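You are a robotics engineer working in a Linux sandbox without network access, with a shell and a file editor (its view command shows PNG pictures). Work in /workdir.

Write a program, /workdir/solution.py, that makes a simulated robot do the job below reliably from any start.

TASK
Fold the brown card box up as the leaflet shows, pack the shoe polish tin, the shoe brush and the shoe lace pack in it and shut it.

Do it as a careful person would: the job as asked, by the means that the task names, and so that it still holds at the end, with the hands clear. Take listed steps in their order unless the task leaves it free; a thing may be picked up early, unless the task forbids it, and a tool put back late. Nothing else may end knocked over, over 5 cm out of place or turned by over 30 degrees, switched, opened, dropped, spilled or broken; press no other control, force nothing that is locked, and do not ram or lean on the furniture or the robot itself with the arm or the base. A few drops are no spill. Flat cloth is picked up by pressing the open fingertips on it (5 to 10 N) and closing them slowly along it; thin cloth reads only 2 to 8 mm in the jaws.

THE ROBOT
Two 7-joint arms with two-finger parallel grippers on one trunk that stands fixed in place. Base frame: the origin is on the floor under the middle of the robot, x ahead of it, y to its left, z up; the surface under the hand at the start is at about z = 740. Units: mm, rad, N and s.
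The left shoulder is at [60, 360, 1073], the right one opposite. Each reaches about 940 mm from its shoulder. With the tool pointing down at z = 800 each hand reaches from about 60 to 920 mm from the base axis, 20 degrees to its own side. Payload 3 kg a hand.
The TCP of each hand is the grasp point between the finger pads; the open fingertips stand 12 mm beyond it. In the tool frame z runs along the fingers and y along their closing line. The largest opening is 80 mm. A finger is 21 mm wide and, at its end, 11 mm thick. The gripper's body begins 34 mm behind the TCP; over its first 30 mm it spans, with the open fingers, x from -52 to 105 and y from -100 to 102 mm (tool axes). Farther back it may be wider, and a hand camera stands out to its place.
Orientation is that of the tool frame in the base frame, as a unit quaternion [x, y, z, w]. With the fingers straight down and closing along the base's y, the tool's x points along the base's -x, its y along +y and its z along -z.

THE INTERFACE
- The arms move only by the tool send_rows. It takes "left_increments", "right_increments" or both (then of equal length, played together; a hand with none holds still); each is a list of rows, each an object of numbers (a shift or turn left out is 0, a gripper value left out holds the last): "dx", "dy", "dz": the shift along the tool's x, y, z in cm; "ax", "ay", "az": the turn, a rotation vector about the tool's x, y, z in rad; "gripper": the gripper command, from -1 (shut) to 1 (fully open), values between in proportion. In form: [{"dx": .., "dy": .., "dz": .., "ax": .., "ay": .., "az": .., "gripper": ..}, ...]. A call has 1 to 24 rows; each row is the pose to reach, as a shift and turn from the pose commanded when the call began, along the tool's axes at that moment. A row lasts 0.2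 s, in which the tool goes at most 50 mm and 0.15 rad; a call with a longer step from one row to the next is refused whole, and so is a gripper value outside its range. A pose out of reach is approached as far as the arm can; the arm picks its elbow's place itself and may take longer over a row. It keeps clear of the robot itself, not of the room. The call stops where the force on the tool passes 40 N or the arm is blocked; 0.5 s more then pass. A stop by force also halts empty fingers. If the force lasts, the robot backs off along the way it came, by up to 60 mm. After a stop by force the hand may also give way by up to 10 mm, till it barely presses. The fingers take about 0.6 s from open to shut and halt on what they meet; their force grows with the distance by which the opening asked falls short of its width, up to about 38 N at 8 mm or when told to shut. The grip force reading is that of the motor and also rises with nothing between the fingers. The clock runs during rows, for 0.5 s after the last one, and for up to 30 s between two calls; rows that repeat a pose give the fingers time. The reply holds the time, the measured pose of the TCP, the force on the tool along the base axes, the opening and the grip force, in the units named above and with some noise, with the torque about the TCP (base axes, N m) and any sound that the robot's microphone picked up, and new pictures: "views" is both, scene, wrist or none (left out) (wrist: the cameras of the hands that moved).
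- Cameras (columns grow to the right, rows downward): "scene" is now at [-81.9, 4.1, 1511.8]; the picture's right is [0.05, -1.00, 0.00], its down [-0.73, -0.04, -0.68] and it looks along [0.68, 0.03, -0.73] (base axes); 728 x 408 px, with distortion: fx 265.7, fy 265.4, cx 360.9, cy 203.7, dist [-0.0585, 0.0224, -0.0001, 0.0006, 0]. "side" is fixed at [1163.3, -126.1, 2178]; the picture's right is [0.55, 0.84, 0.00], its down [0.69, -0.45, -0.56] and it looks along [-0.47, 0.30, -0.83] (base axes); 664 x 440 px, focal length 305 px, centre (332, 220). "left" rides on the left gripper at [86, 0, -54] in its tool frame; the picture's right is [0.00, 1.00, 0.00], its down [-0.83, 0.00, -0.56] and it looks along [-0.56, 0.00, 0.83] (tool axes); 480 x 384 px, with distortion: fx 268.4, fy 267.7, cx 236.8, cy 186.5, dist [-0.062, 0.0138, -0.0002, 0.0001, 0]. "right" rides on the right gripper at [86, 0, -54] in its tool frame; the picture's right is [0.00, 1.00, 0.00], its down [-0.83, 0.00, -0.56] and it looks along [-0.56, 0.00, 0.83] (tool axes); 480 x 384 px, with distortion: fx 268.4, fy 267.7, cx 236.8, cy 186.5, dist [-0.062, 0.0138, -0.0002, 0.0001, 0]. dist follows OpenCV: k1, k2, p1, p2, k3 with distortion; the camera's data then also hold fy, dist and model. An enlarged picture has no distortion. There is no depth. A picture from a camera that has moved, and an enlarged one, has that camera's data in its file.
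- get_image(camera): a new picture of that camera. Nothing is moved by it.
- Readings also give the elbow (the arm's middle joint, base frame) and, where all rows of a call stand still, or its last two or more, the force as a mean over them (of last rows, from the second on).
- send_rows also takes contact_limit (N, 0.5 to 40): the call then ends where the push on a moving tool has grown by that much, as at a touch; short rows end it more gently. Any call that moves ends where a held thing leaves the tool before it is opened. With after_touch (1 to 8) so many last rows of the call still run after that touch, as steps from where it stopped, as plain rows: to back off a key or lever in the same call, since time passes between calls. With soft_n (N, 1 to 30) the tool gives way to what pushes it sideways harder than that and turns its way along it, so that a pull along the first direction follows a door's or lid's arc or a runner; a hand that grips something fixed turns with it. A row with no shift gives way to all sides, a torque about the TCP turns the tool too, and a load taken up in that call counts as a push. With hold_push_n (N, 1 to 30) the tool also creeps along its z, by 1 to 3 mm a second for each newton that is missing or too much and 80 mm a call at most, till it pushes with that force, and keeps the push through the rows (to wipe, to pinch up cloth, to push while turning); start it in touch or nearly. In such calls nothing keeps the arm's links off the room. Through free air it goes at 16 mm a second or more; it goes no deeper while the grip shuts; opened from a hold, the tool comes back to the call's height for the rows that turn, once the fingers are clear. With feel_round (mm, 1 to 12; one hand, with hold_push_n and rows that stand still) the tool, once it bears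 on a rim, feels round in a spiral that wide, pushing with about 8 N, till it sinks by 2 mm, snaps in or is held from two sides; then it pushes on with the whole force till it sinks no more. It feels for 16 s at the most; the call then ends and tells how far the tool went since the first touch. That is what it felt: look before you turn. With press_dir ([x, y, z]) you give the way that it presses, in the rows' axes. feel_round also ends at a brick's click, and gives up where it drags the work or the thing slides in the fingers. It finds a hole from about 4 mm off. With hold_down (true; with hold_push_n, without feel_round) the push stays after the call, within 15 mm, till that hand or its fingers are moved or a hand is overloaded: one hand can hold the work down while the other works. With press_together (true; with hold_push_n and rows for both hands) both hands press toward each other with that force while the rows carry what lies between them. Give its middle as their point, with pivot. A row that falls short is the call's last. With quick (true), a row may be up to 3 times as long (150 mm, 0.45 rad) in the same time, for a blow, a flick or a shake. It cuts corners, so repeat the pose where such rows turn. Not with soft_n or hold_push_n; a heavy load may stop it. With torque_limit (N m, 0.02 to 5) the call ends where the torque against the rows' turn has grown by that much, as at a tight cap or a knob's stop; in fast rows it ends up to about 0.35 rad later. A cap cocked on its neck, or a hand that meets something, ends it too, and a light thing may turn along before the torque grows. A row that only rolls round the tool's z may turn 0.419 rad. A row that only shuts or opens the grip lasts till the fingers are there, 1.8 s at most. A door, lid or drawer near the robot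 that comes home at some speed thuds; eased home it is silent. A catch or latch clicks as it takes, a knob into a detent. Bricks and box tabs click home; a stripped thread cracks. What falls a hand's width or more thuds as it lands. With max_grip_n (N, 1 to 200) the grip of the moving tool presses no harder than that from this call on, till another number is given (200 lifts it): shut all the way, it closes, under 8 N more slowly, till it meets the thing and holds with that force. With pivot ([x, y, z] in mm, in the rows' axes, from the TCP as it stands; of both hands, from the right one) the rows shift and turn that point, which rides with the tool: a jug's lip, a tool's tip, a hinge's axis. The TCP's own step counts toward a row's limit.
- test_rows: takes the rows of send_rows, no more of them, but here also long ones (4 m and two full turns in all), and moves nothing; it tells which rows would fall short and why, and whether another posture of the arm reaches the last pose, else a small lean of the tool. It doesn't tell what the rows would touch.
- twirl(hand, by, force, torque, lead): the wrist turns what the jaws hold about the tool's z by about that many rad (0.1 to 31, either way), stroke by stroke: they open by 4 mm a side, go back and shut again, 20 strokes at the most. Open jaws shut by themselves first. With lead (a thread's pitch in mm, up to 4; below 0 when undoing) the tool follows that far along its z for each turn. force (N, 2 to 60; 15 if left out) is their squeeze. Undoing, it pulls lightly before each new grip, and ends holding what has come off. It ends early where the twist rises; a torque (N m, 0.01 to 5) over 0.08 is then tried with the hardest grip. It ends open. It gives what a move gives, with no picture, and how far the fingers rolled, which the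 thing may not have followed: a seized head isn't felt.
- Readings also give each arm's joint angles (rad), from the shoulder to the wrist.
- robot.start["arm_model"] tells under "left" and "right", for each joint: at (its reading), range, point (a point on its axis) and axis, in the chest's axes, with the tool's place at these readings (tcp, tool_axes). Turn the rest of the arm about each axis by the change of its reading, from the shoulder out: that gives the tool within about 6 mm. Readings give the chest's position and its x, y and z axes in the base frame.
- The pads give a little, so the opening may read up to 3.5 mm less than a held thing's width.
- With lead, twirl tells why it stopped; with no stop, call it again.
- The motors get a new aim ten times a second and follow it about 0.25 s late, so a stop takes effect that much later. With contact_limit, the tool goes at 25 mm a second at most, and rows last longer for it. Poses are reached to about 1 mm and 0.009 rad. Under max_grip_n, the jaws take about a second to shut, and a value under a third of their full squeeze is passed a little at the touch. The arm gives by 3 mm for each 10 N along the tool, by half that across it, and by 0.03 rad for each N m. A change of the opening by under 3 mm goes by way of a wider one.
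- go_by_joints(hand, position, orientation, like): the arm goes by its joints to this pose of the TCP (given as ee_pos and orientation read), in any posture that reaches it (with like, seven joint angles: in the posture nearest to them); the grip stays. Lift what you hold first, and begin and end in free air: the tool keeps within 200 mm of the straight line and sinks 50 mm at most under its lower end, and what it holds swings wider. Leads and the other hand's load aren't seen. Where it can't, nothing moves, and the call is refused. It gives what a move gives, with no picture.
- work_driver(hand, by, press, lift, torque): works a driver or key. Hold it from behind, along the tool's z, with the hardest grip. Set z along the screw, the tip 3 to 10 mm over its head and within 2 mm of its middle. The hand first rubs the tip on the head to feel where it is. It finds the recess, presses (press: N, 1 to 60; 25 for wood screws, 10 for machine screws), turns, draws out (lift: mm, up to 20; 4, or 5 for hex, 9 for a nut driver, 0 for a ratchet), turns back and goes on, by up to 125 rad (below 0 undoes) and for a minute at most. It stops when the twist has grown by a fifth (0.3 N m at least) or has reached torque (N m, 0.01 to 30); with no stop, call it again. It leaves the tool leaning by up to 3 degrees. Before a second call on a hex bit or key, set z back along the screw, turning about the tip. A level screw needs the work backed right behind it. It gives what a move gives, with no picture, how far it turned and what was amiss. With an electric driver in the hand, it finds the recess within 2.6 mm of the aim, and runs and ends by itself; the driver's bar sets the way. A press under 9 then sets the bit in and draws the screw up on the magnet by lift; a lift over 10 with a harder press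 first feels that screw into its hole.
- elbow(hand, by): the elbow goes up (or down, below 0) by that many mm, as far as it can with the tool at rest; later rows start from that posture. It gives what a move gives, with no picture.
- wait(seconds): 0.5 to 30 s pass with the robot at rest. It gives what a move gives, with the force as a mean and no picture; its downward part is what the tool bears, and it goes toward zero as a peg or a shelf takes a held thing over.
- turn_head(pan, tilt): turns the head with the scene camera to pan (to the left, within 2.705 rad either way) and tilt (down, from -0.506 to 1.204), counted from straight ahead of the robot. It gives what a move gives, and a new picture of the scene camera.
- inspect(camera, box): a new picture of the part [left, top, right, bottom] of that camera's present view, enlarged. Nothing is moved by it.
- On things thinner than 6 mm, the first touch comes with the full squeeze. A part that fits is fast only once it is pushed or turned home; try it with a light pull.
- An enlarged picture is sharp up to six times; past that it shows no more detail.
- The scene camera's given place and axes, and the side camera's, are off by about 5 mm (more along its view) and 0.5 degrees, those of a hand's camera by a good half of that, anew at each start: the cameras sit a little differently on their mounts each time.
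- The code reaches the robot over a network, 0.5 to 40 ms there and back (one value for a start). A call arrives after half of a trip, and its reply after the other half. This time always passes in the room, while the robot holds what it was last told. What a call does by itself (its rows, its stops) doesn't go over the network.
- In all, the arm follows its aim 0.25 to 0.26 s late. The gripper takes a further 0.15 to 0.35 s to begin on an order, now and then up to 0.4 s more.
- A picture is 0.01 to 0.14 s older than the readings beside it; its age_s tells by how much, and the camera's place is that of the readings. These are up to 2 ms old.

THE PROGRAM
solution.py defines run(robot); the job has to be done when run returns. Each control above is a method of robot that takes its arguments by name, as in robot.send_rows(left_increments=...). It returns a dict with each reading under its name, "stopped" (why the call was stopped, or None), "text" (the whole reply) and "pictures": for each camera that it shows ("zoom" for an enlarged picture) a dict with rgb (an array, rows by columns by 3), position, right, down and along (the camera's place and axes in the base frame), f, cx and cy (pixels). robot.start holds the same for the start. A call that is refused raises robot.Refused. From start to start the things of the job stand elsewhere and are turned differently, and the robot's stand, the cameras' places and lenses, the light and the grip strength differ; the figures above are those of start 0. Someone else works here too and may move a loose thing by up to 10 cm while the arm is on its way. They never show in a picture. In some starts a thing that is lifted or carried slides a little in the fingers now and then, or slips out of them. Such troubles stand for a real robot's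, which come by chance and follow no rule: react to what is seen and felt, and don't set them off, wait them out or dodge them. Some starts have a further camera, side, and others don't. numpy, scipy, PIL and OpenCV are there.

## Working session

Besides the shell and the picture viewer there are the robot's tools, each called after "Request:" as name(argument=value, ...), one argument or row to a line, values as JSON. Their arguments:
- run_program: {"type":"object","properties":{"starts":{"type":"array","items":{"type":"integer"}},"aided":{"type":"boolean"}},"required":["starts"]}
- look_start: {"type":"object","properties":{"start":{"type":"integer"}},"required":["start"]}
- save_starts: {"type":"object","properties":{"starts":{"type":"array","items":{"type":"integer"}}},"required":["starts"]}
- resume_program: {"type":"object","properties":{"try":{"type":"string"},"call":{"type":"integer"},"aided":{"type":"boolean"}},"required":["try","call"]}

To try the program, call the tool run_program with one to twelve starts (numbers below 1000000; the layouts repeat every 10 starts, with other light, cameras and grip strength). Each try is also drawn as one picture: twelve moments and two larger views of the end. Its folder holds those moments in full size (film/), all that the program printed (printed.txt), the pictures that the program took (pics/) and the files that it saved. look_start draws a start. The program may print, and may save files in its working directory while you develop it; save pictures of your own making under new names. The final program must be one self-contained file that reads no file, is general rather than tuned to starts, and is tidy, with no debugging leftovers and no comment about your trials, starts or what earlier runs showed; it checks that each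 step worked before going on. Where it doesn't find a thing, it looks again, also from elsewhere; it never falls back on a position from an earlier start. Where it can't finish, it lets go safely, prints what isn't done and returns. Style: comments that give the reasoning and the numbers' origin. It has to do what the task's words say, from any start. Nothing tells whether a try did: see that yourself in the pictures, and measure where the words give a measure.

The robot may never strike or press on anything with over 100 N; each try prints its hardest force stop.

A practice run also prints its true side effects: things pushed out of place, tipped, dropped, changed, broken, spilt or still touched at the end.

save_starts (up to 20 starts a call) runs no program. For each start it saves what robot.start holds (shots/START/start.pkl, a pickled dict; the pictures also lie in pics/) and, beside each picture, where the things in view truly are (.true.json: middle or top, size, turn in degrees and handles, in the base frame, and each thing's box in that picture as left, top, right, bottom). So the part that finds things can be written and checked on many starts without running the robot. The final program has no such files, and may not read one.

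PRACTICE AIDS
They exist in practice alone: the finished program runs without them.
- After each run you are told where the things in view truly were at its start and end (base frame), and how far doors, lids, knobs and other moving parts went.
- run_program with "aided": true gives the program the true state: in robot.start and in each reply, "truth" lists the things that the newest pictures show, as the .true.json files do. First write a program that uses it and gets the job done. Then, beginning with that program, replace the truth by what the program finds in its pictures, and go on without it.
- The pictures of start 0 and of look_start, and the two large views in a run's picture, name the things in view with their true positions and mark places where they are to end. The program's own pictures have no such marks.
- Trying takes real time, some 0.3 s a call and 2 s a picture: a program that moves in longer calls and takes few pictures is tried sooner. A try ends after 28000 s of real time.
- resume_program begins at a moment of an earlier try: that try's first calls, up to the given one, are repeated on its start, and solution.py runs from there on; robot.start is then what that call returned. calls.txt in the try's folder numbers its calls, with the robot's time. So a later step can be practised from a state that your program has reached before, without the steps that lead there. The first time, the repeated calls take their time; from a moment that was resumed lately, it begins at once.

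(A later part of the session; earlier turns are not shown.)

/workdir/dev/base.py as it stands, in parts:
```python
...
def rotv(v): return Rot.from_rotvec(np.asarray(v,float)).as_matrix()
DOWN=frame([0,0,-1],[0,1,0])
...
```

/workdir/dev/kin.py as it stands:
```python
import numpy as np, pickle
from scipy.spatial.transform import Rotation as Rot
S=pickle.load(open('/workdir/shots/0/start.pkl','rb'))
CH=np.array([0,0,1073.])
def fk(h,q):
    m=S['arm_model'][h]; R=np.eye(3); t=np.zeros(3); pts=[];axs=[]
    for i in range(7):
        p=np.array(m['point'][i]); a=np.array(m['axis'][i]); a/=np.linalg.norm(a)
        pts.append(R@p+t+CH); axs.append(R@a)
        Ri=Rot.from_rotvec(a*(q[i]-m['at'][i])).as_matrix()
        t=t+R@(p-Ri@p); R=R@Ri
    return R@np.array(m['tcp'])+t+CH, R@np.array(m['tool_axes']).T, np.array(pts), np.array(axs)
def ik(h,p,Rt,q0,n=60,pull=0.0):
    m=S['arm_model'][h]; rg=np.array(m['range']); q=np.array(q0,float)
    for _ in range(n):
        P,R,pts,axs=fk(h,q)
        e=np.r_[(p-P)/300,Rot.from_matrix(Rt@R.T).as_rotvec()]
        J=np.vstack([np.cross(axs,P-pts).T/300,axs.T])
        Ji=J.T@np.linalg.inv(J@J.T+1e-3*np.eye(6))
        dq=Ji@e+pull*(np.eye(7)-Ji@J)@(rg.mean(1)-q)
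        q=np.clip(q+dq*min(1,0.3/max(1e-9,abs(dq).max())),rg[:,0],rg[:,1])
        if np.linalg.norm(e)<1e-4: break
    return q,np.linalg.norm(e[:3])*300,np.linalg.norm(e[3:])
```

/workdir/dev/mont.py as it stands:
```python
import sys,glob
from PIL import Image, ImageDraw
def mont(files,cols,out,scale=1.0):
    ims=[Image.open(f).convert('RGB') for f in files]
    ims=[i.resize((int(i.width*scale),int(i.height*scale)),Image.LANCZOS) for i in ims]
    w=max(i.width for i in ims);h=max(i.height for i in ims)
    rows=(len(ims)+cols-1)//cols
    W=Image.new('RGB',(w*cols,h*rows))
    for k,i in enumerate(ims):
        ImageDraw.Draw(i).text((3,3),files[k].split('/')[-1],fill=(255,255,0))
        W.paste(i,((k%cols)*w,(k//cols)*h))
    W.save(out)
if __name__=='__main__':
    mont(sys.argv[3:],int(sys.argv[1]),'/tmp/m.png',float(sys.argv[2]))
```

```bash
cd /workdir; cat > /tmp/k.py <<'E'
import sys; sys.path.insert(0,'dev')
from kin import *
from base import *
np.set_printoptions(precision=2)
h='left'
for p in ([520,100,760],[600,190,760],[700,110,760],[760,110,760],[640,110,870],[530,110,810]):
  for lean in (0,25,45,60):
    q=np.array(S[h+'_joint angles'])
    for k in np.linspace(0,1,7):
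        R=rotv([-np.radians(lean)*k,0,0])@rotv([0,0,np.radians(90*k)])@DOWN
        q,e,er=ik(h,np.array(p,float),R,q,pull=0.02)
    print(p,lean,R[:,2],R[:,0],q,round(e,1),round(er,2),fk(h,q)[2][3].round())
E
python3 /tmp/k.py
```

```text
[520, 100, 760] 0 [ 0.  0. -1.] [-0. -1.  0.] [ 1.    0.6  -0.41  2.22  0.6   0.42  1.67] 0.0 0.0 [ 219.  175. 1290.]
[520, 100, 760] 25 [ 0.   -0.42 -0.91] [-0.   -0.91  0.42] [0.13 0.58 0.38 2.27 0.95 0.23 1.08] 0.0 0.0 [ 291.  299. 1295.]
[520, 100, 760] 45 [ 0.   -0.71 -0.71] [-0.   -0.71  0.71] [-0.21  0.68  0.61  2.23  1.32  0.4   0.56] 0.0 0.0 [ 317.  366. 1275.]
[520, 100, 760] 60 [ 0.   -0.87 -0.5 ] [-0.   -0.5   0.87] [-0.32  0.76  0.6   2.21  1.42  0.64  0.36] 0.0 0.0 [ 328.  399. 1255.]
[600, 190, 760] 0 [ 0.  0. -1.] [-0. -1.  0.] [ 0.64  0.64 -0.3   2.1   0.41  0.45  1.59] 0.0 0.0 [ 277.  230. 1279.]
[600, 190, 760] 25 [ 0.   -0.42 -0.91] [-0.   -0.91  0.42] [0.1  0.62 0.17 2.11 0.83 0.45 1.04] 0.0 0.0 [ 307.  322. 1283.]
[600, 190, 760] 45 [ 0.   -0.71 -0.71] [-0.   -0.71  0.71] [-0.22  0.7   0.39  2.07  1.06  0.62  0.7 ] 0.0 0.0 [ 323.  386. 1264.]
[600, 190, 760] 60 [ 0.   -0.87 -0.5 ] [-0.   -0.5   0.87] [-0.4   0.82  0.49  2.02  1.11  0.8   0.55] 0.0 0.0 [ 333.  434. 1237.]
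[700, 110, 760] 0 [ 0.  0. -1.] [-0. -1.  0.] [ 0.61  0.89 -0.28  1.59  0.34  0.71  1.75] 0.0 0.0 [ 315.  208. 1209.]
[700, 110, 760] 25 [ 0.   -0.42 -0.91] [-0.   -0.91  0.42] [0.26 0.85 0.07 1.66 0.68 0.6  1.31] 0.0 0.0 [ 341.  279. 1219.]
[700, 110, 760] 45 [ 0.   -0.71 -0.71] [-0.   -0.71  0.71] [-0.01  0.92  0.31  1.65  0.93  0.68  0.97] 0.0 0.0 [ 359.  338. 1203.]
[700, 110, 760] 60 [ 0.   -0.87 -0.5 ] [-0.   -0.5   0.87] [-0.18  1.01  0.45  1.61  1.03  0.81  0.8 ] 0.0 0.0 [ 369.  380. 1177.]
[760, 110, 760] 0 [ 0.  0. -1.] [-0. -1.  0.] [ 0.53  1.06 -0.26  1.25  0.3   0.86  1.77] 0.0 0.0 [ 343.  220. 1157.]
[760, 110, 760] 25 [ 0.   -0.42 -0.91] [-0.   -0.91  0.42] [0.26 1.01 0.03 1.36 0.6  0.74 1.4 ] 0.0 0.0 [ 360.  279. 1172.]
[760, 110, 760] 45 [ 0.   -0.71 -0.71] [-0.   -0.71  0.71] [0.03 1.06 0.25 1.36 0.83 0.8  1.1 ] 0.0 0.0 [ 374.  329. 1157.]
[760, 110, 760] 60 [ 0.   -0.87 -0.5 ] [-0.   -0.5   0.87] [-0.11  1.16  0.4   1.31  0.94  0.91  0.94] 0.0 0.0 [ 381.  364. 1131.]
[640, 110, 870] 0 [ 0.  0. -1.] [-0. -1.  0.] [ 0.61  0.52 -0.22  1.9   0.16  0.74  1.87] 0.0 0.0 [ 256.  244. 1307.]
[640, 110, 870] 25 [ 0.   -0.42 -0.91] [-0.   -0.91  0.42] [0.29 0.49 0.07 1.98 0.67 0.63 1.37] 0.0 0.0 [ 270.  292. 1313.]
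[640, 110, 870] 45 [ 0.   -0.71 -0.71] [-0.   -0.71  0.71] [0.03 0.53 0.26 1.98 1.05 0.74 0.98] 0.0 0.0 [ 288.  331. 1305.]
[640, 110, 870] 60 [ 0.   -0.87 -0.5 ] [-0.   -0.5   0.87] [-0.14  0.61  0.38  1.96  1.23  0.88  0.77] 0.0 0.0 [ 305.  363. 1289.]
[530, 110, 810] 0 [ 0.  0. -1.] [-0. -1.  0.] [ 0.94  0.46 -0.41  2.26  0.4   0.48  1.78] 0.0 0.0 [ 210.  211. 1322.]
[530, 110, 810] 25 [ 0.   -0.42 -0.91] [-0.   -0.91  0.42] [0.2  0.43 0.27 2.31 0.91 0.36 1.16] 0.0 0.0 [ 255.  297. 1327.]
[530, 110, 810] 45 [ 0.   -0.71 -0.71] [-0.   -0.71  0.71] [-0.16  0.51  0.52  2.28  1.28  0.52  0.68] 0.0 0.0 [ 280.  353. 1314.]
[530, 110, 810] 60 [ 0.   -0.87 -0.5 ] [-0.   -0.5   0.87] [-0.35  0.62  0.62  2.26  1.38  0.71  0.47] 0.0 0.0 [ 299.  396. 1292.]
```

```bash
cd /workdir; mkdir -p dev/v1; cat > dev/v1/a_motion.py <<'E'
import numpy as np
import cv2
from collections import namedtuple
from scipy.spatial.transform import Rotation

SIDE = {'left': 1, 'right': -1}
OTHER = {'left': 'right', 'right': 'left'}
DOWN = np.diag([-1.0, 1.0, -1.0])
TIP = 12.0
CARD = 2.0

Pose = namedtuple('Pose', 'tip yaw lean gap')


class Failure(Exception):
    pass


def turn(vector):
    return Rotation.from_rotvec(np.asarray(vector, float)).as_matrix()


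def sind(a):
    return np.sin(np.radians(a))


def cosd(a):
    return np.cos(np.radians(a))


def axes(pose):
    return turn(np.radians([pose.lean[1], -pose.lean[0], 0])) @ turn([0, 0, np.radians(pose.yaw)]) @ DOWN


def blend(a, b, t):
    gap = b.gap if a.gap is None or b.gap is None else a.gap + (b.gap - a.gap) * t
    return Pose(a.tip + (b.tip - a.tip) * t, a.yaw + (b.yaw - a.yaw) * t, a.lean + (b.lean - a.lean) * t, gap)


def pose_from(hand, tip, frame, gap):
    z = frame[:, 2]
    slant = np.hypot(z[0], z[1])
    lean = np.degrees(np.arctan2(slant, -z[2])) * z[:2] / max(slant, 1e-9)
    flat = turn(np.radians([lean[1], -lean[0], 0])).T @ frame @ DOWN
    yaw = np.degrees(np.arctan2(flat[1, 0], flat[0, 0]))
    middle = -50.0 * SIDE[hand]
    return Pose(np.asarray(tip, float), (yaw - middle + 180) % 360 - 180 + middle, lean, gap)


class Arms:
    def __init__(self, robot):
        self.robot = robot
        self.reply = robot.start
        self.aim = {hand: self.measured(hand, self.gap(hand)) for hand in SIDE}

    def measured(self, hand, gap=None):
        frame = Rotation.from_quat(self.reply[hand + '_orientation']).as_matrix()
        return pose_from(hand, np.array(self.reply[hand + '_ee_pos']) + TIP * frame[:, 2], frame, gap)

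    def gap(self, hand):
        return float(self.reply[hand + '_finger_gap'])

    def force(self, hand):
        return np.array(self.reply.get(hand + '_mean force', self.reply[hand + '_contact_force']), float)

    def rows(self, hand, poses):
        frame = axes(self.aim[hand])
        origin = self.aim[hand].tip - TIP * frame[:, 2]
        rows = []
        for pose in poses:
            goal = axes(pose)
            shift = frame.T @ (pose.tip - TIP * goal[:, 2] - origin) / 10
            spin = Rotation.from_matrix(frame.T @ goal).as_rotvec()
            row = dict(zip(('dx', 'dy', 'dz', 'ax', 'ay', 'az'), map(float, np.r_[shift, spin])))
            if pose.gap is not None:
                row['gripper'] = float(np.clip(pose.gap / 40 - 1, -1, 1))
            rows.append(row)
        return rows

    def steps(self, a, b, step):
        spin = Rotation.from_matrix(axes(a).T @ axes(b)).magnitude()
        spin = max(spin, np.radians(np.hypot(abs(b.yaw - a.yaw), np.linalg.norm(b.lean - a.lean))))
        return int(max(1, np.ceil(np.linalg.norm(b.tip - a.tip) / step), np.ceil(spin / 0.135)))

    def move(self, step=40.0, **given):
        ways = {hand: given.pop(hand) for hand in SIDE if hand in given}
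        ways = {hand: [way] if isinstance(way, Pose) else list(way) for hand, way in ways.items()}
        legs = max(len(way) for way in ways.values())
        paths = {hand: [] for hand in ways}
        at = {hand: self.aim[hand] for hand in ways}
        for leg in range(legs):
            goal = {hand: way[min(leg, len(way) - 1)] for hand, way in ways.items()}
            count = max(self.steps(at[hand], goal[hand], step) for hand in ways)
            for hand in ways:
                paths[hand] += [blend(at[hand], goal[hand], (k + 1) / count) for k in range(count)]
            at = goal
        total = len(next(iter(paths.values())))
        for first in range(0, total, 24):
            part = {hand: path[first:first + 24] for hand, path in paths.items()}
            options = dict(given)
            if first + 24 < total:
                options.pop('views', None)
            self.reply = self.robot.send_rows(**{hand + '_increments': self.rows(hand, poses) for hand, poses in part.items()}, **options)
            if self.reply['stopped'] or 'out of reach' in self.reply['text']:
                for hand in part:
                    self.aim[hand] = self.measured(hand, self.aim[hand].gap)
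                return False
            for hand, poses in part.items():
                gap = self.aim[hand].gap if poses[-1].gap is None else poses[-1].gap
                self.aim[hand] = poses[-1]._replace(gap=gap)
        return True

    def grip(self, hand, gap, **options):
        pose = self.aim[hand]._replace(gap=gap)
        self.reply = self.robot.send_rows(**{hand + '_increments': self.rows(hand, [pose])}, **options)
        self.aim[hand] = pose
        return self.gap(hand)

    def raised(self, hand, by, gap=None):
        pose = self.aim[hand]
        return pose._replace(tip=pose.tip + [0, 0, by], gap=pose.gap if gap is None else gap)


class Box:
    def __init__(self, origin, yaw, angles=None):
        self.origin, self.yaw, self.angles = np.array(origin, float), float(yaw), angles or {}
        self.frame = turn([0, 0, np.radians(yaw)])

    def point(self, u, v, h=0.0):
        return self.origin + self.frame @ [u, v, h]

    def pose(self, u, v, h, yaw=0.0, lean=(0.0, 0.0), gap=None):
        return Pose(self.point(u, v, h), self.yaw + yaw, self.frame[:2, :2] @ np.array(lean, float), gap)

    def rolled(self, hand, pose, v, degrees):
        spin = turn(self.frame[:, 0] * np.radians(degrees))
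        pivot = self.point(0, v, 0)
        return pose_from(hand, pivot + spin @ (pose.tip - pivot), spin @ axes(pose), pose.gap)

E
cat > dev/v1/y_dev.py <<'E'
import pickle, time
np.set_printoptions(precision=1, suppress=True, linewidth=200)
SHORT={'left':'L','right':'R','front':'f','back':'b','wall':'W','outer':'o','inner':'i','ear':'E','top':'t','lid':'Lid','wing':'w','tuck':'tuck','flap':''}
def tdict(r):
    return {''.join(SHORT[w] for w in t['name'].split()[3:]):t for t in r.get('truth',[]) if 'now' in t}
def truth(r,only=None):
    out=['%s=%.0f'%(k,t['now']) for k,t in sorted(tdict(r).items()) if (k in only if only else abs(t['now'])>0.5)]
    for t in r.get('truth',[]):
        if t['name']=='brown card box': out.insert(0,'box%s y%.0f t%s'%([int(x) for x in t['centre']],t['yaw']+90,t['tilt']))
    return ' '.join(out)
def proj(c,P):
    d=np.asarray(P,float)-c['position']; z=d@c['along']
    return np.array([c['f']*(d@c['right'])/z+c['cx'],c['f']*(d@c['down'])/z+c['cy']])
class Spy:
    """wraps the robot: counts calls, logs replies, prints notes"""
    def __init__(s,r,n0=0): s._r=r; s.start=r.start; s.Refused=r.Refused; s.n=n0; s.log=[]; s.cams={}; s.k=0; s.only=None
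    def __getattr__(s,name):
        f=getattr(s._r,name)
        def g(**kw):
            r=f(**kw); s.n+=1
            s.log.append((s.n,name,{k:v for k,v in kw.items()},{k:v for k,v in r.items() if k!='pictures'})); pickle.dump(s.log,open('log.pkl','wb'))
            if name in('send_rows','wait'):
                notes=[l[:230] for l in r['text'].split('\n') if l.strip() and l.split(':')[0] not in r and 'joints allow' not in l and 'icture' not in l]
                if notes or r['stopped']: print('   NOTE',s.n,r['stopped'],notes)
            return r
        return g
CAM9={}
def snap(a,tag,P=(610,10,790),cam='scene',w=125):
    s=a.robot
    if cam not in s.cams: s.cams[cam]=(s.start.get('pictures',{}).get(cam) or s.get_image(camera=cam)['pictures'][cam])
    c=s.cams[cam]
    if cam=='side': w=w*0.8
    u=proj(c,P); h=w*c['rgb'].shape[0]/c['rgb'].shape[1]
    r=s.inspect(camera=cam,box=[int(u[0]-w/2),int(u[1]-h/2),int(u[0]+w/2),int(u[1]+h/2)])
    s.k+=1
    cv2.imwrite('s%02d_%s.png'%(s.k,tag),r['pictures']['zoom']['rgb'][:,:,::-1])
    print('[%d] %s'%(s.n,tag),truth(r,s.only))
    return r
def wsnap(a,tag,hand):
    s=a.robot; r=s.get_image(camera=hand); s.k+=1
    cv2.imwrite('s%02d_%s.png'%(s.k,tag),r['pictures'][hand]['rgb'][:,:,::-1])
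    print('[%d] %s'%(s.n,tag),truth(r,s.only))
    return r
def show(a,h,tag='',box=None):
    p=a.measured(h).tip
    if box is not None: p=box.frame.T@(p-box.origin)
    print('[%d] %s'%(a.robot.n,tag),h[0].upper(),p,'F',a.force(h),'gap',a.gap(h))
def true_box(r):
    T=tdict(r); b=[t for t in r['truth'] if t['name']=='brown card box'][0]
    yaw=b['yaw']+90
    if 'LoW' in T and 'RoW' in T:
        d=np.array(T['LoW']['pivot'])-T['RoW']['pivot']; yaw=0.5*yaw+0.5*np.degrees(np.arctan2(-d[0],d[1]))
    return Box([b['centre'][0],b['centre'][1],740.0],yaw,{k:t['now'] for k,t in T.items()})
def look(a,tag='look'):
    for cam in ('scene','side'):
        r=snap(a,tag,cam=cam)
        if any(t['name']=='brown card box' for t in r['truth']): return true_box(r)
E
cat > dev/v1/m_steps.py <<'E'

def drag(a, box, goal):
    """both hands press on the side flaps and slide the blank"""
    def at(b, hand, h):
        return b.pose(0, 150 * SIDE[hand], h, yaw=-b.yaw, gap=0)
    a.move(**{h: at(box, h, 60) for h in SIDE})
    a.move(**{h: at(box, h, 6) for h in SIDE})
    a.move(step=4, **{h: at(box, h, -1.5) for h in SIDE})
    for h in SIDE: show(a, h, 'press')
    way = [Box(box.origin + (goal.origin - box.origin) * t, box.yaw + (goal.yaw - box.yaw) * t) for t in (0.25, 0.5, 0.75, 1)]
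    a.move(step=5, **{h: [at(b, h, -1.5) for b in way] for h in SIDE})
    for h in SIDE: show(a, h, 'dragged')
    a.move(**{h: at(goal, h, 70) for h in SIDE})


def push_front(box, theta, r, pitch, v):
    """finger pose that holds the front wall at theta, touching it r from the crease"""
    d = np.array([-cosd(theta), sind(theta)]); n = np.array([sind(theta), cosd(theta)])
    e = np.array([cosd(pitch), sind(pitch)])
    touch = np.array([-48.5, 1.0]) + r * d - 1.0 * n
    u, h = touch - 8.5 * e * np.clip(sind(theta + pitch) * 4, -1, 1)
    return box.pose(u, v, h, 0, (pitch, 0), 0)


def raise_front(a, box):
    hold = lambda h: box.pose(32, 38, h, -180, (-15, 0), 56)
    a.move(left=hold(70), right=box.pose(-150, -150, 90, 0, (30, 0), 0))
    a.move(left=hold(12), right=box.pose(-125, -68, -22, 0, (45, 0), 0))
    a.move(step=5, left=hold(-2.5))
    show(a, 'left', 'hold', box)
    a.move(step=15, right=box.pose(-97, -68, -22, 0, (45, 0), 0))
    a.move(step=8, right=[box.pose(-97, -68, 5, 0, (45, 0), 0), push_front(box, 40, 43, 45, -68), push_front(box, 60, 40, 45, -68), push_front(box, 90, 38, 40, -68)])
    show(a, 'right', '90', box); snap(a, 'f90')
    for th, p in ((120, 30), (140, 25), (155, 20), (165, 20)):
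        ok = a.move(step=6, right=[push_front(box, th - 10, 38, p, -68), push_front(box, th, 38, p, -68)])
        show(a, 'right', th, box); snap(a, 'f%d' % th)
        if not ok: break
    a.move(step=10, right=[push_front(box, 130, 40, 25, -68), push_front(box, 100, 42, 30, -68), push_front(box, 70, 48, 30, -68)])
    snap(a, 'frest')
    a.move(right=box.pose(-100, -170, 110, -45, (0, 0), 0), left=hold(90))
E
cat > dev/v1/z_run.py <<'E'

def run(robot):
    a=Arms(Spy(robot))
    box=look(a)
    drag(a,box,Box([580,15,740],0))
    box=look(a)
    raise_front(a,box)
    box=look(a)
E
cat > dev/mk.sh <<'E'
#!/bin/sh
cd /workdir; cat dev/v1/[a-z]_*.py > solution.py; python3 -m py_compile solution.py
E
chmod +x dev/mk.sh; dev/mk.sh
```

```text
(no output)
```

Request:
run_program(
  starts=[9],
  aided=true,
)

```text
start 9: the program ran to its end; ended at 30 s after 25 calls; force stops 0; side effects: none; picture: runs/013_start9/film.png
truly, at the start (base frame, mm): brown card box middle [613.0, -2.0, 741.0], turned -90.0 degrees; shoe polish tin middle [624.0, 334.0, 749.0], turned -86.0 degrees; brown card box inside top [617.0, -2.0, 742.0], turned -90.0 degrees; shoe brush middle [615.0, -334.0, 751.0], turned -88.0 degrees; shoe lace pack middle [728.0, -262.0, 749.0], turned -78.0 degrees; brown card box right front ear middle [541.0, -101.0, 741.0], turned to -0.0 degrees (shut 90.0, open 0.0); brown card box right inner wall middle [614.0, -165.0, 741.0], turned to -0.0 degrees (shut 90.0, open 0.0); brown card box right wall top middle [614.0, -137.0, 741.0], turned to -0.0 degrees (shut 90.0, open 0.0); brown card box left inner wall middle [613.0, 161.0, 741.0], turned to -0.0 degrees (shut 90.0, open 0.0); brown card box right outer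 wall middle [613.0, -109.0, 741.0], turned to -0.0 degrees (shut 90.0, open 0.0); brown card box left wall top middle [613.0, 134.0, 741.0], turned to -0.0 degrees (shut 90.0, open 0.0); brown card box left outer wall middle [613.0, 105.0, 741.0], turned to -0.0 degrees (shut 90.0, open 0.0); brown card box left front ear middle [540.0, 97.0, 741.0], turned to -0.0 degrees (shut 90.0, open 0.0); brown card box left back ear middle [686.0, 98.0, 741.0], turned to 0.0 degrees (shut 90.0, open 0.0); brown card box front wall middle [539.0, -2.0, 741.0], turned to 0.0 degrees (shut 90.0, open 0.0); brown card box right back ear middle [686.0, -101.0, 741.0], turned to 0.0 degrees (shut 90.0, open 0.0)
truly, at the end (base frame, mm): brown card box middle [595.0, 7.0, 741.0], turned -81.0 degrees; shoe polish tin middle [624.0, 334.0, 749.0], turned -86.0 degrees; brown card box inside top [598.0, 8.0, 742.0], turned -81.0 degrees; shoe brush middle [615.0, -334.0, 751.0], turned -88.0 degrees; shoe lace pack middle [728.0, -262.0, 749.0], turned -78.0 degrees; brown card box back wall middle [668.0, 19.0, 741.0], turned to 0.1 degrees (shut 90.0, open 0.0); brown card box front wall middle [540.0, -2.0, 766.0], turned to 75.6 degrees (shut 90.0, open 0.0); brown card box left back ear middle [650.0, 117.0, 741.0], turned to 0.2 degrees (shut 90.0, open 0.0); brown card box left outer wall middle [577.0, 113.0, 741.0], turned to 0.1 degrees (shut 90.0, open 0.0); brown card box left front ear middle [525.0, 96.0, 765.0], turned to -0.4 degrees (shut 90.0, open 0.0); brown card box right front ear middle [557.0, -100.0, 764.0], turned to -0.7 degrees (shut 90.0, open 0.0); brown card box left wall top middle [573.0, 141.0, 741.0], turned to -0.3 degrees (shut 90.0, open 0.0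); brown card box lid middle [740.0, 31.0, 741.0], turned to -0.1 degrees (shut 90.0, open 0.0); brown card box left inner wall middle [568.0, 168.0, 741.0], turned to 0.1 degrees (shut 90.0, open 0.0); brown card box left lid wing middle [727.0, 122.0, 741.0], turned to 0.1 degrees (shut 90.0, open 0.0); brown card box right back ear middle [682.0, -79.0, 741.0], turned to 0.4 degrees (shut 90.0, open 0.0)
truly, parts that move: brown card box right front ear turns from 90 (shut) to 0 (open) degrees: -0 at the start, -10 to -0 on the way, -0.7 at the end; brown card box right inner wall turns from 90 (shut) to 0 (open) degrees: -0 at the start, -0 to 0.2 on the way, 0.2 at the end; brown card box right wall top turns from 90 (shut) to 0 (open) degrees: -0 at the start, -0.2 to -0 on the way, -0.2 at the end; brown card box left inner wall turns from 90 (shut) to 0 (open) degrees: -0 at the start, -0 to 0.2 on the way, 0.1 at the end; brown card box right outer wall turns from 90 (shut) to 0 (open) degrees: -0 at the start, -0 to 0.7 on the way, 0.6 at the end; brown card box left wall top turns from 90 (shut) to 0 (open) degrees: -0 at the start, -0.3 to -0 on the way, -0.3 at the end; brown card box left outer wall turns from 90 (shut) to 0 (open) degrees: -0 at the start, -0 to 0.7 on the way, 0.1 at the end; brown card box left front ear turns from 90 (shut) to 0 (open) degrees: -0 at the start, -10 to -0 on the way, -0.4 at the end
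[1] look box[613, -2, 741] y0 t0
[4] press L [613.4 148.3 742. ] F [-2.5  1.   6.2] gap 0.0
[4] press R [ 613.9 -152.7  741.9] F [-0.5 -0.5  5.5] gap 0.0
[5] dragged L [581.2 164.4 741.9] F [ 1.6 -0.6  7.1] gap 0.0
[5] dragged R [ 581.6 -136.2  741.8] F [ 1.8 -2.3  6.9] gap 0.0
[7] look box[584, 14, 741] y0 t0
[10] hold L [33.  38.1  4.4] F [-4.6  3.6 16.5] gap 56.0
[12] 90 R [-57.9 -68.7  32.8] F [-3.3 -0.8 -1.2] gap 0.0
[13] f90 box[590, 12, 753] y2 t14 bW=14 fW=42
[14] 120 R [-39.8 -68.4  30.6] F [-5.8 -0.4  0.6] gap 0.0
[15] f120 box[593, 9, 751] y5 t12 bW=13 fW=91
[16] 140 R [-27.2 -67.9  23.9] F [-1.7  0.   1. ] gap 0.0
[17] f140 box[592, 9, 741] y6 t0 LoW=1 RoW=1 fW=124
[18] 155 R [-18.9 -68.1  18. ] F [-3.6  1.3  2. ] gap 0.0
[19] f155 box[593, 8, 741] y7 t0 LfE=-3 RfE=-3 fW=139
[20] 165 R [-12.5 -67.   16.5] F [-12.   -0.6   6.3] gap 0.0
[21] f165 box[596, 7, 741] y9 t0 LfE=-10 RfE=-10 RoW=1 fW=143
[23] frest box[596, 7, 741] y9 t0 RfE=-1 RoW=1 fW=76
[25] look box[595, 7, 741] y9 t0 RfE=-1 fW=76
```

```bash
cd /workdir; python3 - <<'E'
import re
s=open('dev/v1/m_steps.py').read()
i=s.index('def raise_front')
s=s[:i]+'''def raise_front(a, box):
    hold = lambda h: box.pose(14, 42, h, -180, (-15, 0), 50)
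    a.move(left=hold(70), right=box.pose(-150, -150, 90, 0, (30, 0), 0))
    a.move(left=hold(12), right=box.pose(-125, -66, -22, 0, (45, 0), 0))
    a.move(step=5, left=hold(-3.5))
    show(a, 'left', 'hold', box)
    a.move(step=15, right=box.pose(-97, -66, -22, 0, (45, 0), 0))
    a.move(step=8, right=[box.pose(-97, -66, 5, 0, (45, 0), 0), push_front(box, 40, 43, 45, -66), push_front(box, 60, 40, 45, -66), push_front(box, 90, 38, 40, -66)])
    show(a, 'right', '90', box); snap(a, 'f90')
    for dwell in (0, 0, 2, 5, 15):
        ok = a.move(step=8, right=[push_front(box, t, 38, 35, -66) for t in (100, 120, 138)])
        if dwell: a.reply = a.robot.wait(seconds=dwell)
        show(a, 'right', dwell, box); snap(a, 'f%d' % dwell)
        a.move(step=12, right=[push_front(box, 120, 40, 35, -66), push_front(box, 100, 40, 35, -66), push_front(box, 65, 40, 35, -66)])
        snap(a, 'frest')
    a.robot.wait(seconds=10)
    a.move(right=box.pose(-100, -170, 110, -45, (0, 0), 0), left=hold(90))
'''
open('dev/v1/m_steps.py','w').write(s)
E
cat > dev/v1/z_run.py <<'E'

def run(robot):
    a=Arms(Spy(robot,7))
    box=look(a)
    raise_front(a,box)
    box=look(a)
E
dev/mk.sh; cat runs/013_start9/calls.txt | head -12 | cut -c1-150
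```

```text
1 0.1 s inspect
2 2.3 s send_rows
3 3.3 s send_rows
4 4.2 s send_rows
5 6.4 s send_rows
6 7.5 s send_rows
7 7.5 s inspect
8 13.7 s send_rows
9 15.1 s send_rows
10 16.3 s send_rows
11 17.2 s send_rows
12 20.2 s send_rows
```

Request:
resume_program(
  try="runs/013_start9",
  call=7,
  aided=true,
)

```text
start 9: the program ran to its end; ended at 76 s after 34 calls; force stops 0; side effects: none; picture: runs/014_start9/film.png
truly, at the start (base frame, mm): brown card box middle [613.0, -2.0, 741.0], turned -90.0 degrees; shoe polish tin middle [624.0, 334.0, 749.0], turned -86.0 degrees; brown card box inside top [617.0, -2.0, 742.0], turned -90.0 degrees; shoe brush middle [615.0, -334.0, 751.0], turned -88.0 degrees; shoe lace pack middle [728.0, -262.0, 749.0], turned -78.0 degrees; brown card box right front ear middle [541.0, -101.0, 741.0], turned to -0.0 degrees (shut 90.0, open 0.0); brown card box right inner wall middle [614.0, -165.0, 741.0], turned to -0.0 degrees (shut 90.0, open 0.0); brown card box right wall top middle [614.0, -137.0, 741.0], turned to -0.0 degrees (shut 90.0, open 0.0); brown card box left inner wall middle [613.0, 161.0, 741.0], turned to -0.0 degrees (shut 90.0, open 0.0); brown card box right outer wall middle [613.0, -109.0, 741.0], turned to -0.0 degrees (shut 90.0, open 0.0); brown card box left wall top middle [613.0, 134.0, 741.0], turned to -0.0 degrees (shut 90.0, open 0.0); brown card box left outer wall middle [613.0, 105.0, 741.0], turned to -0.0 degrees (shut 90.0, open 0.0); brown card box left front ear middle [540.0, 97.0, 741.0], turned to -0.0 degrees (shut 90.0, open 0.0); brown card box left back ear middle [686.0, 98.0, 741.0], turned to 0.0 degrees (shut 90.0, open 0.0); brown card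 box front wall middle [539.0, -2.0, 741.0], turned to 0.0 degrees (shut 90.0, open 0.0); brown card box right back ear middle [686.0, -101.0, 741.0], turned to 0.0 degrees (shut 90.0, open 0.0)
truly, at the end (base frame, mm): brown card box middle [586.0, 13.0, 741.0], turned -89.0 degrees; shoe polish tin middle [624.0, 334.0, 749.0], turned -86.0 degrees; brown card box inside top [590.0, 13.0, 742.0], turned -89.0 degrees; shoe brush middle [615.0, -334.0, 751.0], turned -88.0 degrees; shoe lace pack middle [728.0, -262.0, 749.0], turned -78.0 degrees; brown card box front wall middle [533.0, 12.0, 766.0], turned to 79.5 degrees (shut 90.0, open 0.0); brown card box left front ear middle [531.0, 111.0, 765.0], turned to 0.0 degrees (shut 90.0, open 0.0); brown card box left outer wall middle [584.0, 119.0, 741.0], turned to 0.0 degrees (shut 90.0, open 0.0); brown card box back wall middle [661.0, 14.0, 741.0], turned to 0.0 degrees (shut 90.0, open 0.0); brown card box right front ear middle [535.0, -88.0, 765.0], turned to 0.0 degrees (shut 90.0, open 0.0); brown card box left back ear middle [657.0, 113.0, 741.0], turned to 0.1 degrees (shut 90.0, open 0.0); brown card box left wall top middle [584.0, 148.0, 741.0], turned to -0.2 degrees (shut 90.0, open 0.0); brown card box left inner wall middle [583.0, 175.0, 741.0], turned to 0.2 degrees (shut 90.0, open 0.0); brown card box right inner wall middle [589.0, -150.0, 741.0], turned to 0.2 degrees (shut 90.0, open 0.0); brown card box right wall top middle [588.0, -123.0, 741.0], turned to -0.2 degrees (shut 90.0, open 0.0); brown card box right outer wall middle [588.0, -94.0, 741.0], turned to 0.0 degrees (shut 90.0, open 0.0)
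truly, parts that move: brown card box right front ear turns from 90 (shut) to 0 (open) degrees: -0 at the start, -0 to -0 on the way, 0 at the end; brown card box right inner wall turns from 90 (shut) to 0 (open) degrees: -0 at the start, -0 to 0.3 on the way, 0.2 at the end; brown card box right wall top turns from 90 (shut) to 0 (open) degrees: -0 at the start, -0.2 to -0 on the way, -0.2 at the end; brown card box left inner wall turns from 90 (shut) to 0 (open) degrees: -0 at the start, -0 to 0.2 on the way, 0.2 at the end; brown card box right outer wall turns from 90 (shut) to 0 (open) degrees: -0 at the start, -0 to 0.1 on the way, 0 at the end; brown card box left wall top turns from 90 (shut) to 0 (open) degrees: -0 at the start, -0.2 to -0 on the way, -0.2 at the end; brown card box left outer wall turns from 90 (shut) to 0 (open) degrees: -0 at the start, -0 to 0.1 on the way, 0 at the end; brown card box left front ear turns from 90 (shut) to 0 (open) degrees: -0 at the start, -0 to -0 on the way, 0 at the end
[9] look box[584, 14, 741] y0 t0
[12] hold L [15.3 40.9  4.2] F [-4.4  3.3 16.9] gap 49.7
[14] 90 R [-57.2 -66.1  33. ] F [-1.7 -0.7  0.4] gap 0.0
[15] f90 box[586, 12, 741] y1 t0 fW=86
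[16] 0 R [-25.  -65.8  25.5] F [-0.5 -1.   0.6] gap 0.0
[17] f0 box[586, 12, 741] y1 t0 fW=135
[19] frest box[586, 12, 741] y1 t0 fW=68
[20] 0 R [-25.1 -65.9  24.5] F [-2.   0.5 -0.5] gap 0.0
[21] f0 box[586, 12, 741] y1 t0 fW=135
[23] frest box[586, 12, 741] y1 t0 fW=71
[25] 2 R [-24.5 -65.9  24.9] F [-0.7  0.   0.8] gap 0.0
[26] f2 box[586, 12, 741] y1 t0 fW=135
[28] frest box[586, 12, 741] y1 t0 fW=77
[30] 5 R [-25.2 -66.   24.6] F [-1.   0.   0.7] gap 0.0
[31] f5 box[587, 12, 741] y1 t0 fW=135
[33] frest box[587, 12, 741] y1 t0 fW=79
[35] 15 R [-25.2 -66.3  24.8] F [-0.9 -0.1  0.8] gap 0.0
[36] f15 box[587, 12, 741] y1 t0 fW=134
[38] frest box[587, 12, 741] y1 t0 fW=80
[41] look box[586, 13, 741] y1 t0 fW=80
```

```bash
cd /workdir
python3 - <<'E'
s=open('dev/v1/m_steps.py').read()
i=s.index("    show(a, 'right', '90'")
s=s[:i]+'''    a.move(step=8, right=[push_front(box, t, 38, 35, -66) for t in (105, 122, 141)])
    a.reply = a.robot.wait(seconds=5)
    a.move(step=12, right=[push_front(box, 120, 40, 35, -66), push_front(box, 100, 40, 35, -66), push_front(box, 65, 40, 35, -66)])
    a.move(right=box.pose(-100, -170, 110, -45, (0, 0), 0), left=hold(90))


def flap_hold(box, hand, h):
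    s = SIDE[hand]
    return box.pose(0, 172 * s, h, -90 * s, (0, -10 * s), 50)


def push_back(box, theta):
    d = np.array([cosd(theta), sind(theta)]); n = np.array([-sind(theta), cosd(theta)])
    over = np.clip((theta - 80) / 20, 0, 1)
    touch = np.array([48.5, 1.0]) + (120 - 15 * over) * d - n
    u, h = touch - [-12, 26 - 32 * over]
    return box.pose(u, -103, max(h, 9), -90, (0, 45), 0)


def raise_back(a, box):
    front = box.angles['fW']
    def pinch(r, gap):
        return box.pose(-48.5 - r * cosd(front), 50, 1 + r * sind(front), 90, (90 - front, 0), gap)
    a.move(left=pinch(95, 30), right=box.pose(155, -150, 70, -90, (0, 45), 0))
    a.move(step=20, left=pinch(26, 30), right=box.pose(155, -145, 10, -90, (0, 45), 0))
    print('pinch', a.grip('left', 0)); show(a, 'left', 'pinch', box)
    a.move(step=5, left=[box.rolled('left', pinch(26, 0), 100, -t) for t in (3, 6, 9)])
    show(a, 'left', 'rolled', box); snap(a, 'rolled')
    a.move(step=15, right=box.pose(155, -103, 10, -90, (0, 45), 0))
    a.move(step=5, left=[box.rolled('left', pinch(26, 0), 100, -t) for t in (6, 3, 0)])
    show(a, 'left', 'down', box); snap(a, 'under')
    a.grip('left', 30)
    a.move(left=pinch(75, 30))
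    hold = lambda h: box.pose(-14, 20, h, 0, (0, 0), 50)
    a.move(left=hold(75)); a.move(left=hold(8)); a.move(step=5, left=hold(-4.5))
    show(a, 'left', 'hold', box); snap(a, 'hold')
    a.move(step=12, right=[push_back(box, t) for t in (20, 35, 50, 65, 78)])
    show(a, 'right', '78', box); snap(a, 'b78')
    a.move(step=20, right=[push_back(box, t) for t in (60, 45, 30)])
    snap(a, 'b30')
    a.move(left=[hold(75), flap_hold(box, 'left', 75), flap_hold(box, 'left', 10)])
    a.move(step=5, left=flap_hold(box, 'left', -3.5)); show(a, 'left', 'flap', box)
    a.move(step=15, right=[push_back(box, t) for t in (45, 60, 80, 100, 120)])
    show(a, 'right', '120', box); snap(a, 'b120')
    a.move(step=15, right=[push_back(box, t) for t in (132, 144)])
    a.reply = a.robot.wait(seconds=5)
    show(a, 'right', '144', box); snap(a, 'b144')
    a.move(step=20, right=[push_back(box, t) for t in (130, 115, 100, 80, 70)])
    snap(a, 'brest')
    a.move(right=box.pose(100, -190, 110, -90, (0, 45), 0))
'''
open('dev/v1/m_steps.py','w').write(s)
E
cat > dev/v1/z_run.py <<'E'

def run(robot):
    a=Arms(Spy(robot,7))
    box=look(a)
    raise_front(a,box)
    box=look(a)
    raise_back(a,box)
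    box=look(a)
E
dev/mk.sh
```

```text
(no output)
```

Request:
resume_program(
  try="runs/013_start9",
  call=7,
  aided=true,
)

```text
start 9: the program ran to its end; ended at 80 s after 42 calls; force stops 0; side effects: care box left inner is still touched; picture: runs/015_start9/film.png
truly, at the start (base frame, mm): brown card box middle [613.0, -2.0, 741.0], turned -90.0 degrees; shoe polish tin middle [624.0, 334.0, 749.0], turned -86.0 degrees; brown card box inside top [617.0, -2.0, 742.0], turned -90.0 degrees; shoe brush middle [615.0, -334.0, 751.0], turned -88.0 degrees; shoe lace pack middle [728.0, -262.0, 749.0], turned -78.0 degrees; brown card box right front ear middle [541.0, -101.0, 741.0], turned to -0.0 degrees (shut 90.0, open 0.0); brown card box right inner wall middle [614.0, -165.0, 741.0], turned to -0.0 degrees (shut 90.0, open 0.0); brown card box right wall top middle [614.0, -137.0, 741.0], turned to -0.0 degrees (shut 90.0, open 0.0); brown card box left inner wall middle [613.0, 161.0, 741.0], turned to -0.0 degrees (shut 90.0, open 0.0); brown card box right outer wall middle [613.0, -109.0, 741.0], turned to -0.0 degrees (shut 90.0, open 0.0); brown card box left wall top middle [613.0, 134.0, 741.0], turned to -0.0 degrees (shut 90.0, open 0.0); brown card box left outer wall middle [613.0, 105.0, 741.0], turned to -0.0 degrees (shut 90.0, open 0.0); brown card box left front ear middle [540.0, 97.0, 741.0], turned to -0.0 degrees (shut 90.0, open 0.0); brown card box left back ear middle [686.0, 98.0, 741.0], turned to 0.0 degrees (shut 90.0, open 0.0); brown card box front wall middle [539.0, -2.0, 741.0], turned to 0.0 degrees (shut 90.0, open 0.0); brown card box right back ear middle [686.0, -101.0, 741.0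], turned to 0.0 degrees (shut 90.0, open 0.0)
truly, at the end (base frame, mm): brown card box middle [586.0, 26.0, 741.0], turned -85.0 degrees; shoe polish tin middle [624.0, 334.0, 749.0], turned -86.0 degrees; brown card box inside top [590.0, 26.0, 742.0], turned -85.0 degrees; shoe brush middle [615.0, -334.0, 751.0], turned -88.0 degrees; shoe lace pack middle [728.0, -262.0, 749.0], turned -78.0 degrees; brown card box left inner wall middle [571.0, 188.0, 741.0], turned to 0.3 degrees (shut 90.0, open 0.0); brown card box left wall top middle [574.0, 161.0, 741.0], turned to -0.2 degrees (shut 90.0, open 0.0); brown card box left outer wall middle [576.0, 132.0, 741.0], turned to -0.0 degrees (shut 90.0, open 0.0); brown card box left back ear middle [649.0, 131.0, 741.0], turned to 1.2 degrees (shut 90.0, open 0.0); brown card box left front ear middle [524.0, 120.0, 765.0], turned to -1.0 degrees (shut 90.0, open 0.0); brown card box left lid wing middle [726.0, 131.0, 741.0], turned to 0.9 degrees (shut 90.0, open 0.0); brown card box right inner wall middle [602.0, -136.0, 741.0], turned to 0.2 degrees (shut 90.0, open 0.0); brown card box right wall top middle [599.0, -109.0, 741.0], turned to -0.2 degrees (shut 90.0, open 0.0); brown card box right back ear middle [668.0, -66.0, 741.0], turned to 0.0 degrees (shut 90.0, open 0.0); brown card box back wall middle [661.0, 33.0, 741.0], turned to 0.0 degrees (shut 90.0, open 0.0); brown card box front wall middle [533.0, 21.0, 766.0], turned to 79.3 degrees (shut 90.0, open 0.0)
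truly, parts that move: brown card box right front ear turns from 90 (shut) to 0 (open) degrees: -0 at the start, -0.7 to -0 on the way, -0.7 at the end; brown card box right inner wall turns from 90 (shut) to 0 (open) degrees: -0 at the start, -0 to 0.3 on the way, 0.2 at the end; brown card box right wall top turns from 90 (shut) to 0 (open) degrees: -0 at the start, -0.2 to -0 on the way, -0.2 at the end; brown card box left inner wall turns from 90 (shut) to 0 (open) degrees: -0 at the start, -0 to 0.8 on the way, 0.3 at the end; brown card box right outer wall turns from 90 (shut) to 0 (open) degrees: -0 at the start, -0 to 0.1 on the way, 0 at the end; brown card box left wall top turns from 90 (shut) to 0 (open) degrees: -0 at the start, -0.2 to 4.5 on the way, -0.2 at the end; brown card box left outer wall turns from 90 (shut) to 0 (open) degrees: -0 at the start, -0 to 2.5 on the way, -0 at the end; brown card box left front ear turns from 90 (shut) to 0 (open) degrees: -0 at the start, -1 to -0 on the way, -1 at the end
[9] look box[584, 14, 741] y0 t0
[12] hold L [15.5 40.9  4.3] F [-3.6  2.3 15.9] gap 50.0
[19] look box[586, 12, 741] y1 t0 LfE=-1 RfE=-1 fW=80
pinch 1.8
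[23] pinch L [-52.9  48.4  27.4] F [ 0.1  0.1 -0.1] gap 1.8
[24] rolled L [-52.2  52.9  36.1] F [ 0.7 -1.1  4.3] gap 1.8
[25] rolled box[587, 14, 756] y1 t8 LWt=4 LbE=1 LfE=-1 LiW=1 LoW=2 RfE=-1 fW=79
[27] down L [-52.8  48.5  27.5] F [0.3 1.6 2.2] gap 1.8
[28] under box[587, 14, 749] y2 t10 LWt=1 LbE=1 LfE=-1 LiW=1 LoW=1 RLidw=4 fW=89
[33] hold L [-13.   18.3   1.9] F [-3.1  2.3 12.7] gap 49.8
[34] hold box[586, 26, 741] y5 t0 LWt=1 LbE=1 LfE=-1 LoW=1 RLidw=1 RfE=-1 fW=79
[35] 78 R [  85.8 -102.6   91.6] F [-0.6 -0.6 -0.6] gap 0.0
[36] b78 box[586, 26, 741] y5 t0 LbE=1 LfE=-1 LoW=1 RLidw=1 RfE=-1 fW=79
[38] b30 box[586, 26, 741] y5 t0 LWt=1 LbE=1 LfE=-1 LoW=1 RLidw=1 RfE=-1 fW=79
[40] flap L [  0.5 170.7   3.5] F [-6.1  0.8 15.8] gap 49.7
[41] 120 R [   8.7 -103.1   97.9] F [-0.1 -0.3 -0.8] gap 0.0
[42] b120 box[586, 26, 741] y5 t0 LLidw=1 LbE=1 LfE=-1 RfE=-1
[44] 144 R [ -24.4 -103.1   69.1] F [ 0.   0.1 -0. ] gap 0.0
[45] b144 box[586, 26, 741] y5 t0 LbE=1 LfE=-1 RfE=-1 fW=79
[47] brest box[586, 26, 741] y5 t0 LLidw=1 LbE=1 LfE=-1 RLidw=1
[49] look box[586, 26, 741] y5 t0 LLidw=1 LbE=1 LfE=-1 fW=79
```

```bash
cd /workdir; python3 dev/mont.py 3 0.7 runs/015_start9/s0[2-5]*.png runs/015_start9/s09*.png
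```

```text
(no output)
```

View /tmp/m.png

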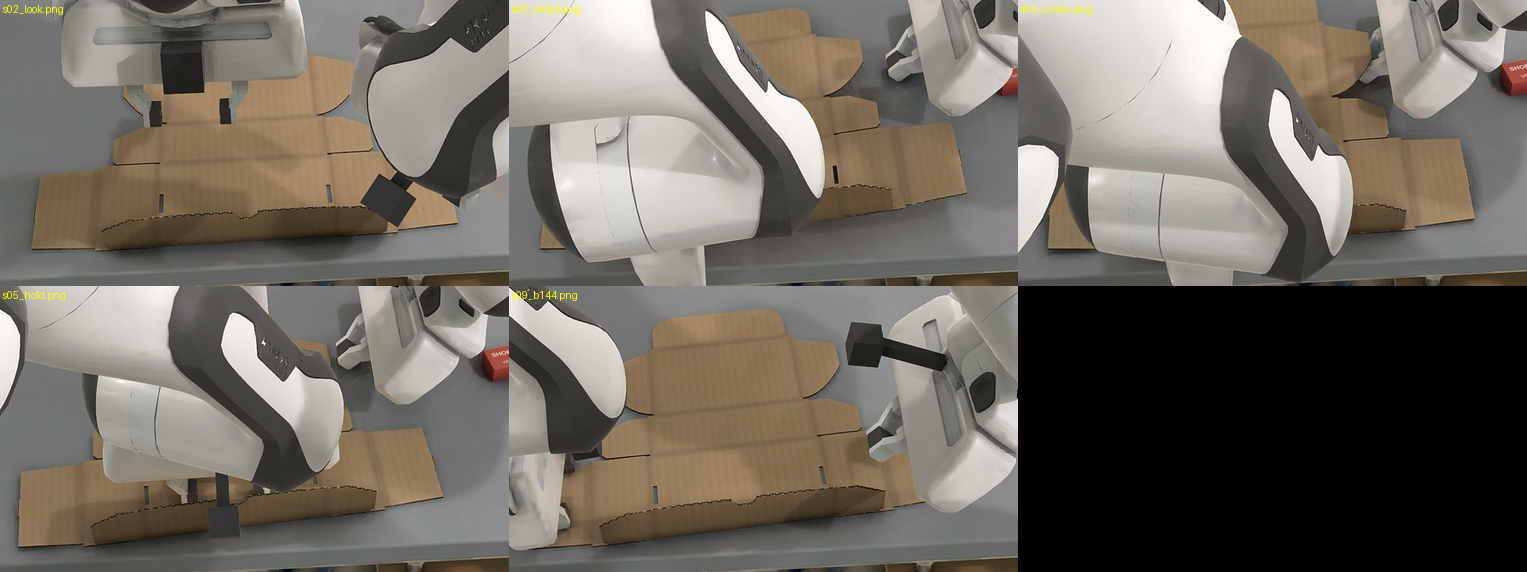

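```bash
cd /workdir; python3 - <<'E'
s=open('dev/v1/m_steps.py').read()
i=s.index("def raise_front")
j=s.index("def flap_hold")
k=s.index("def raise_back")
s=s[:i]+'''def lift_front(box, beta):
    """finger under the front edge, the base turned up about the back crease by beta"""
    edge = np.array([48.5, 0.0]) + 149 * np.array([-cosd(beta), sind(beta)])
    slope = max(45, beta)
    u, h = edge + 15 * np.array([cosd(slope), -sind(slope)]) - 8.5 * np.array([cosd(45), sind(45)])
    return box.pose(u, -66, h, 0, (45, 0), 0)


def raise_front(a, box):
    back = lambda h: box.pose(68, 30, h, -180, (0, 0), 60)
    hold = lambda h: box.pose(14, 53, h, -180, (0, 0), 30)
    a.move(left=back(70), right=box.pose(-150, -150, 90, 0, (30, 0), 0))
    a.move(left=back(10), right=box.pose(-125, -66, -22, 0, (45, 0), 0))
    a.move(step=5, left=back(-4.5))
    show(a, 'left', 'back', box)
    a.move(step=15, right=[lift_front(box, t) for t in (-3, 10, 25, 40, 56)])
    a.reply = a.robot.wait(seconds=2.5)
    show(a, 'right', 'pre', box); snap(a, 'pre')
    a.move(step=25, right=[lift_front(box, t) for t in (40, 25, 10, -3)])
    snap(a, 'pre_rest')
    a.move(step=20, left=[back(42), hold(42), hold(20)])
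    snap(a, 'free')
    a.move(step=6, left=hold(-5))
    show(a, 'left', 'hold', box); snap(a, 'hold')
    a.move(step=8, right=[box.pose(-97, -66, 5, 0, (45, 0), 0), push_front(box, 40, 43, 45, -66), push_front(box, 60, 40, 45, -66), push_front(box, 90, 38, 40, -66), push_front(box, 105, 38, 35, -66), push_front(box, 122, 38, 35, -66)])
    snap(a, 'f122')
    a.move(step=2, right=[push_front(box, t, 38, 35, -66) for t in (135, 150)], contact_limit=2.5)
    a.reply = a.robot.wait(seconds=5)
    show(a, 'right', 'over', box); snap(a, 'fover')
    a.move(step=12, right=[push_front(box, 120, 40, 35, -66), push_front(box, 100, 40, 35, -66), push_front(box, 65, 40, 35, -66)])
    a.move(right=box.pose(-100, -170, 110, -45, (0, 0), 0), left=hold(90))


'''+s[j:k]+'''def raise_back(a, box):
    hold = lambda h: box.pose(-14, 20, h, 0, (0, 0), 50)
    a.move(left=hold(90), right=box.pose(155, -160, 70, -90, (0, 45), 0))
    a.move(left=hold(25), right=box.pose(155, -150, 10, -90, (0, 45), 0))
    a.move(step=8, left=hold(-4.5))
    show(a, 'left', 'hold', box); snap(a, 'hold')
    a.move(step=15, right=box.pose(155, -103, 10, -90, (0, 45), 0))
    a.move(step=12, right=[push_back(box, t) for t in (20, 35, 50, 65, 78)])
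    show(a, 'right', '78', box); snap(a, 'b78')
    a.move(step=20, right=[push_back(box, t) for t in (60, 45, 30)])
    snap(a, 'b30')
    a.move(left=[hold(75), flap_hold(box, 'left', 75), flap_hold(box, 'left', 10)])
    a.move(step=5, left=flap_hold(box, 'left', -3.5)); show(a, 'left', 'flap', box)
    a.move(step=15, right=[push_back(box, t) for t in (45, 60, 80, 100, 120)])
    show(a, 'right', '120', box); snap(a, 'b120')
    a.move(step=15, right=[push_back(box, t) for t in (132, 144)])
    a.reply = a.robot.wait(seconds=5)
    show(a, 'right', '144', box); snap(a, 'b144')
    a.move(step=20, right=[push_back(box, t) for t in (130, 115, 100, 80, 70)])
    snap(a, 'brest')
    a.move(right=box.pose(100, -190, 110, -90, (0, 45), 0))
'''
open('dev/v1/m_steps.py','w').write(s)
E
dev/mk.sh
```

```text
(no output)
```

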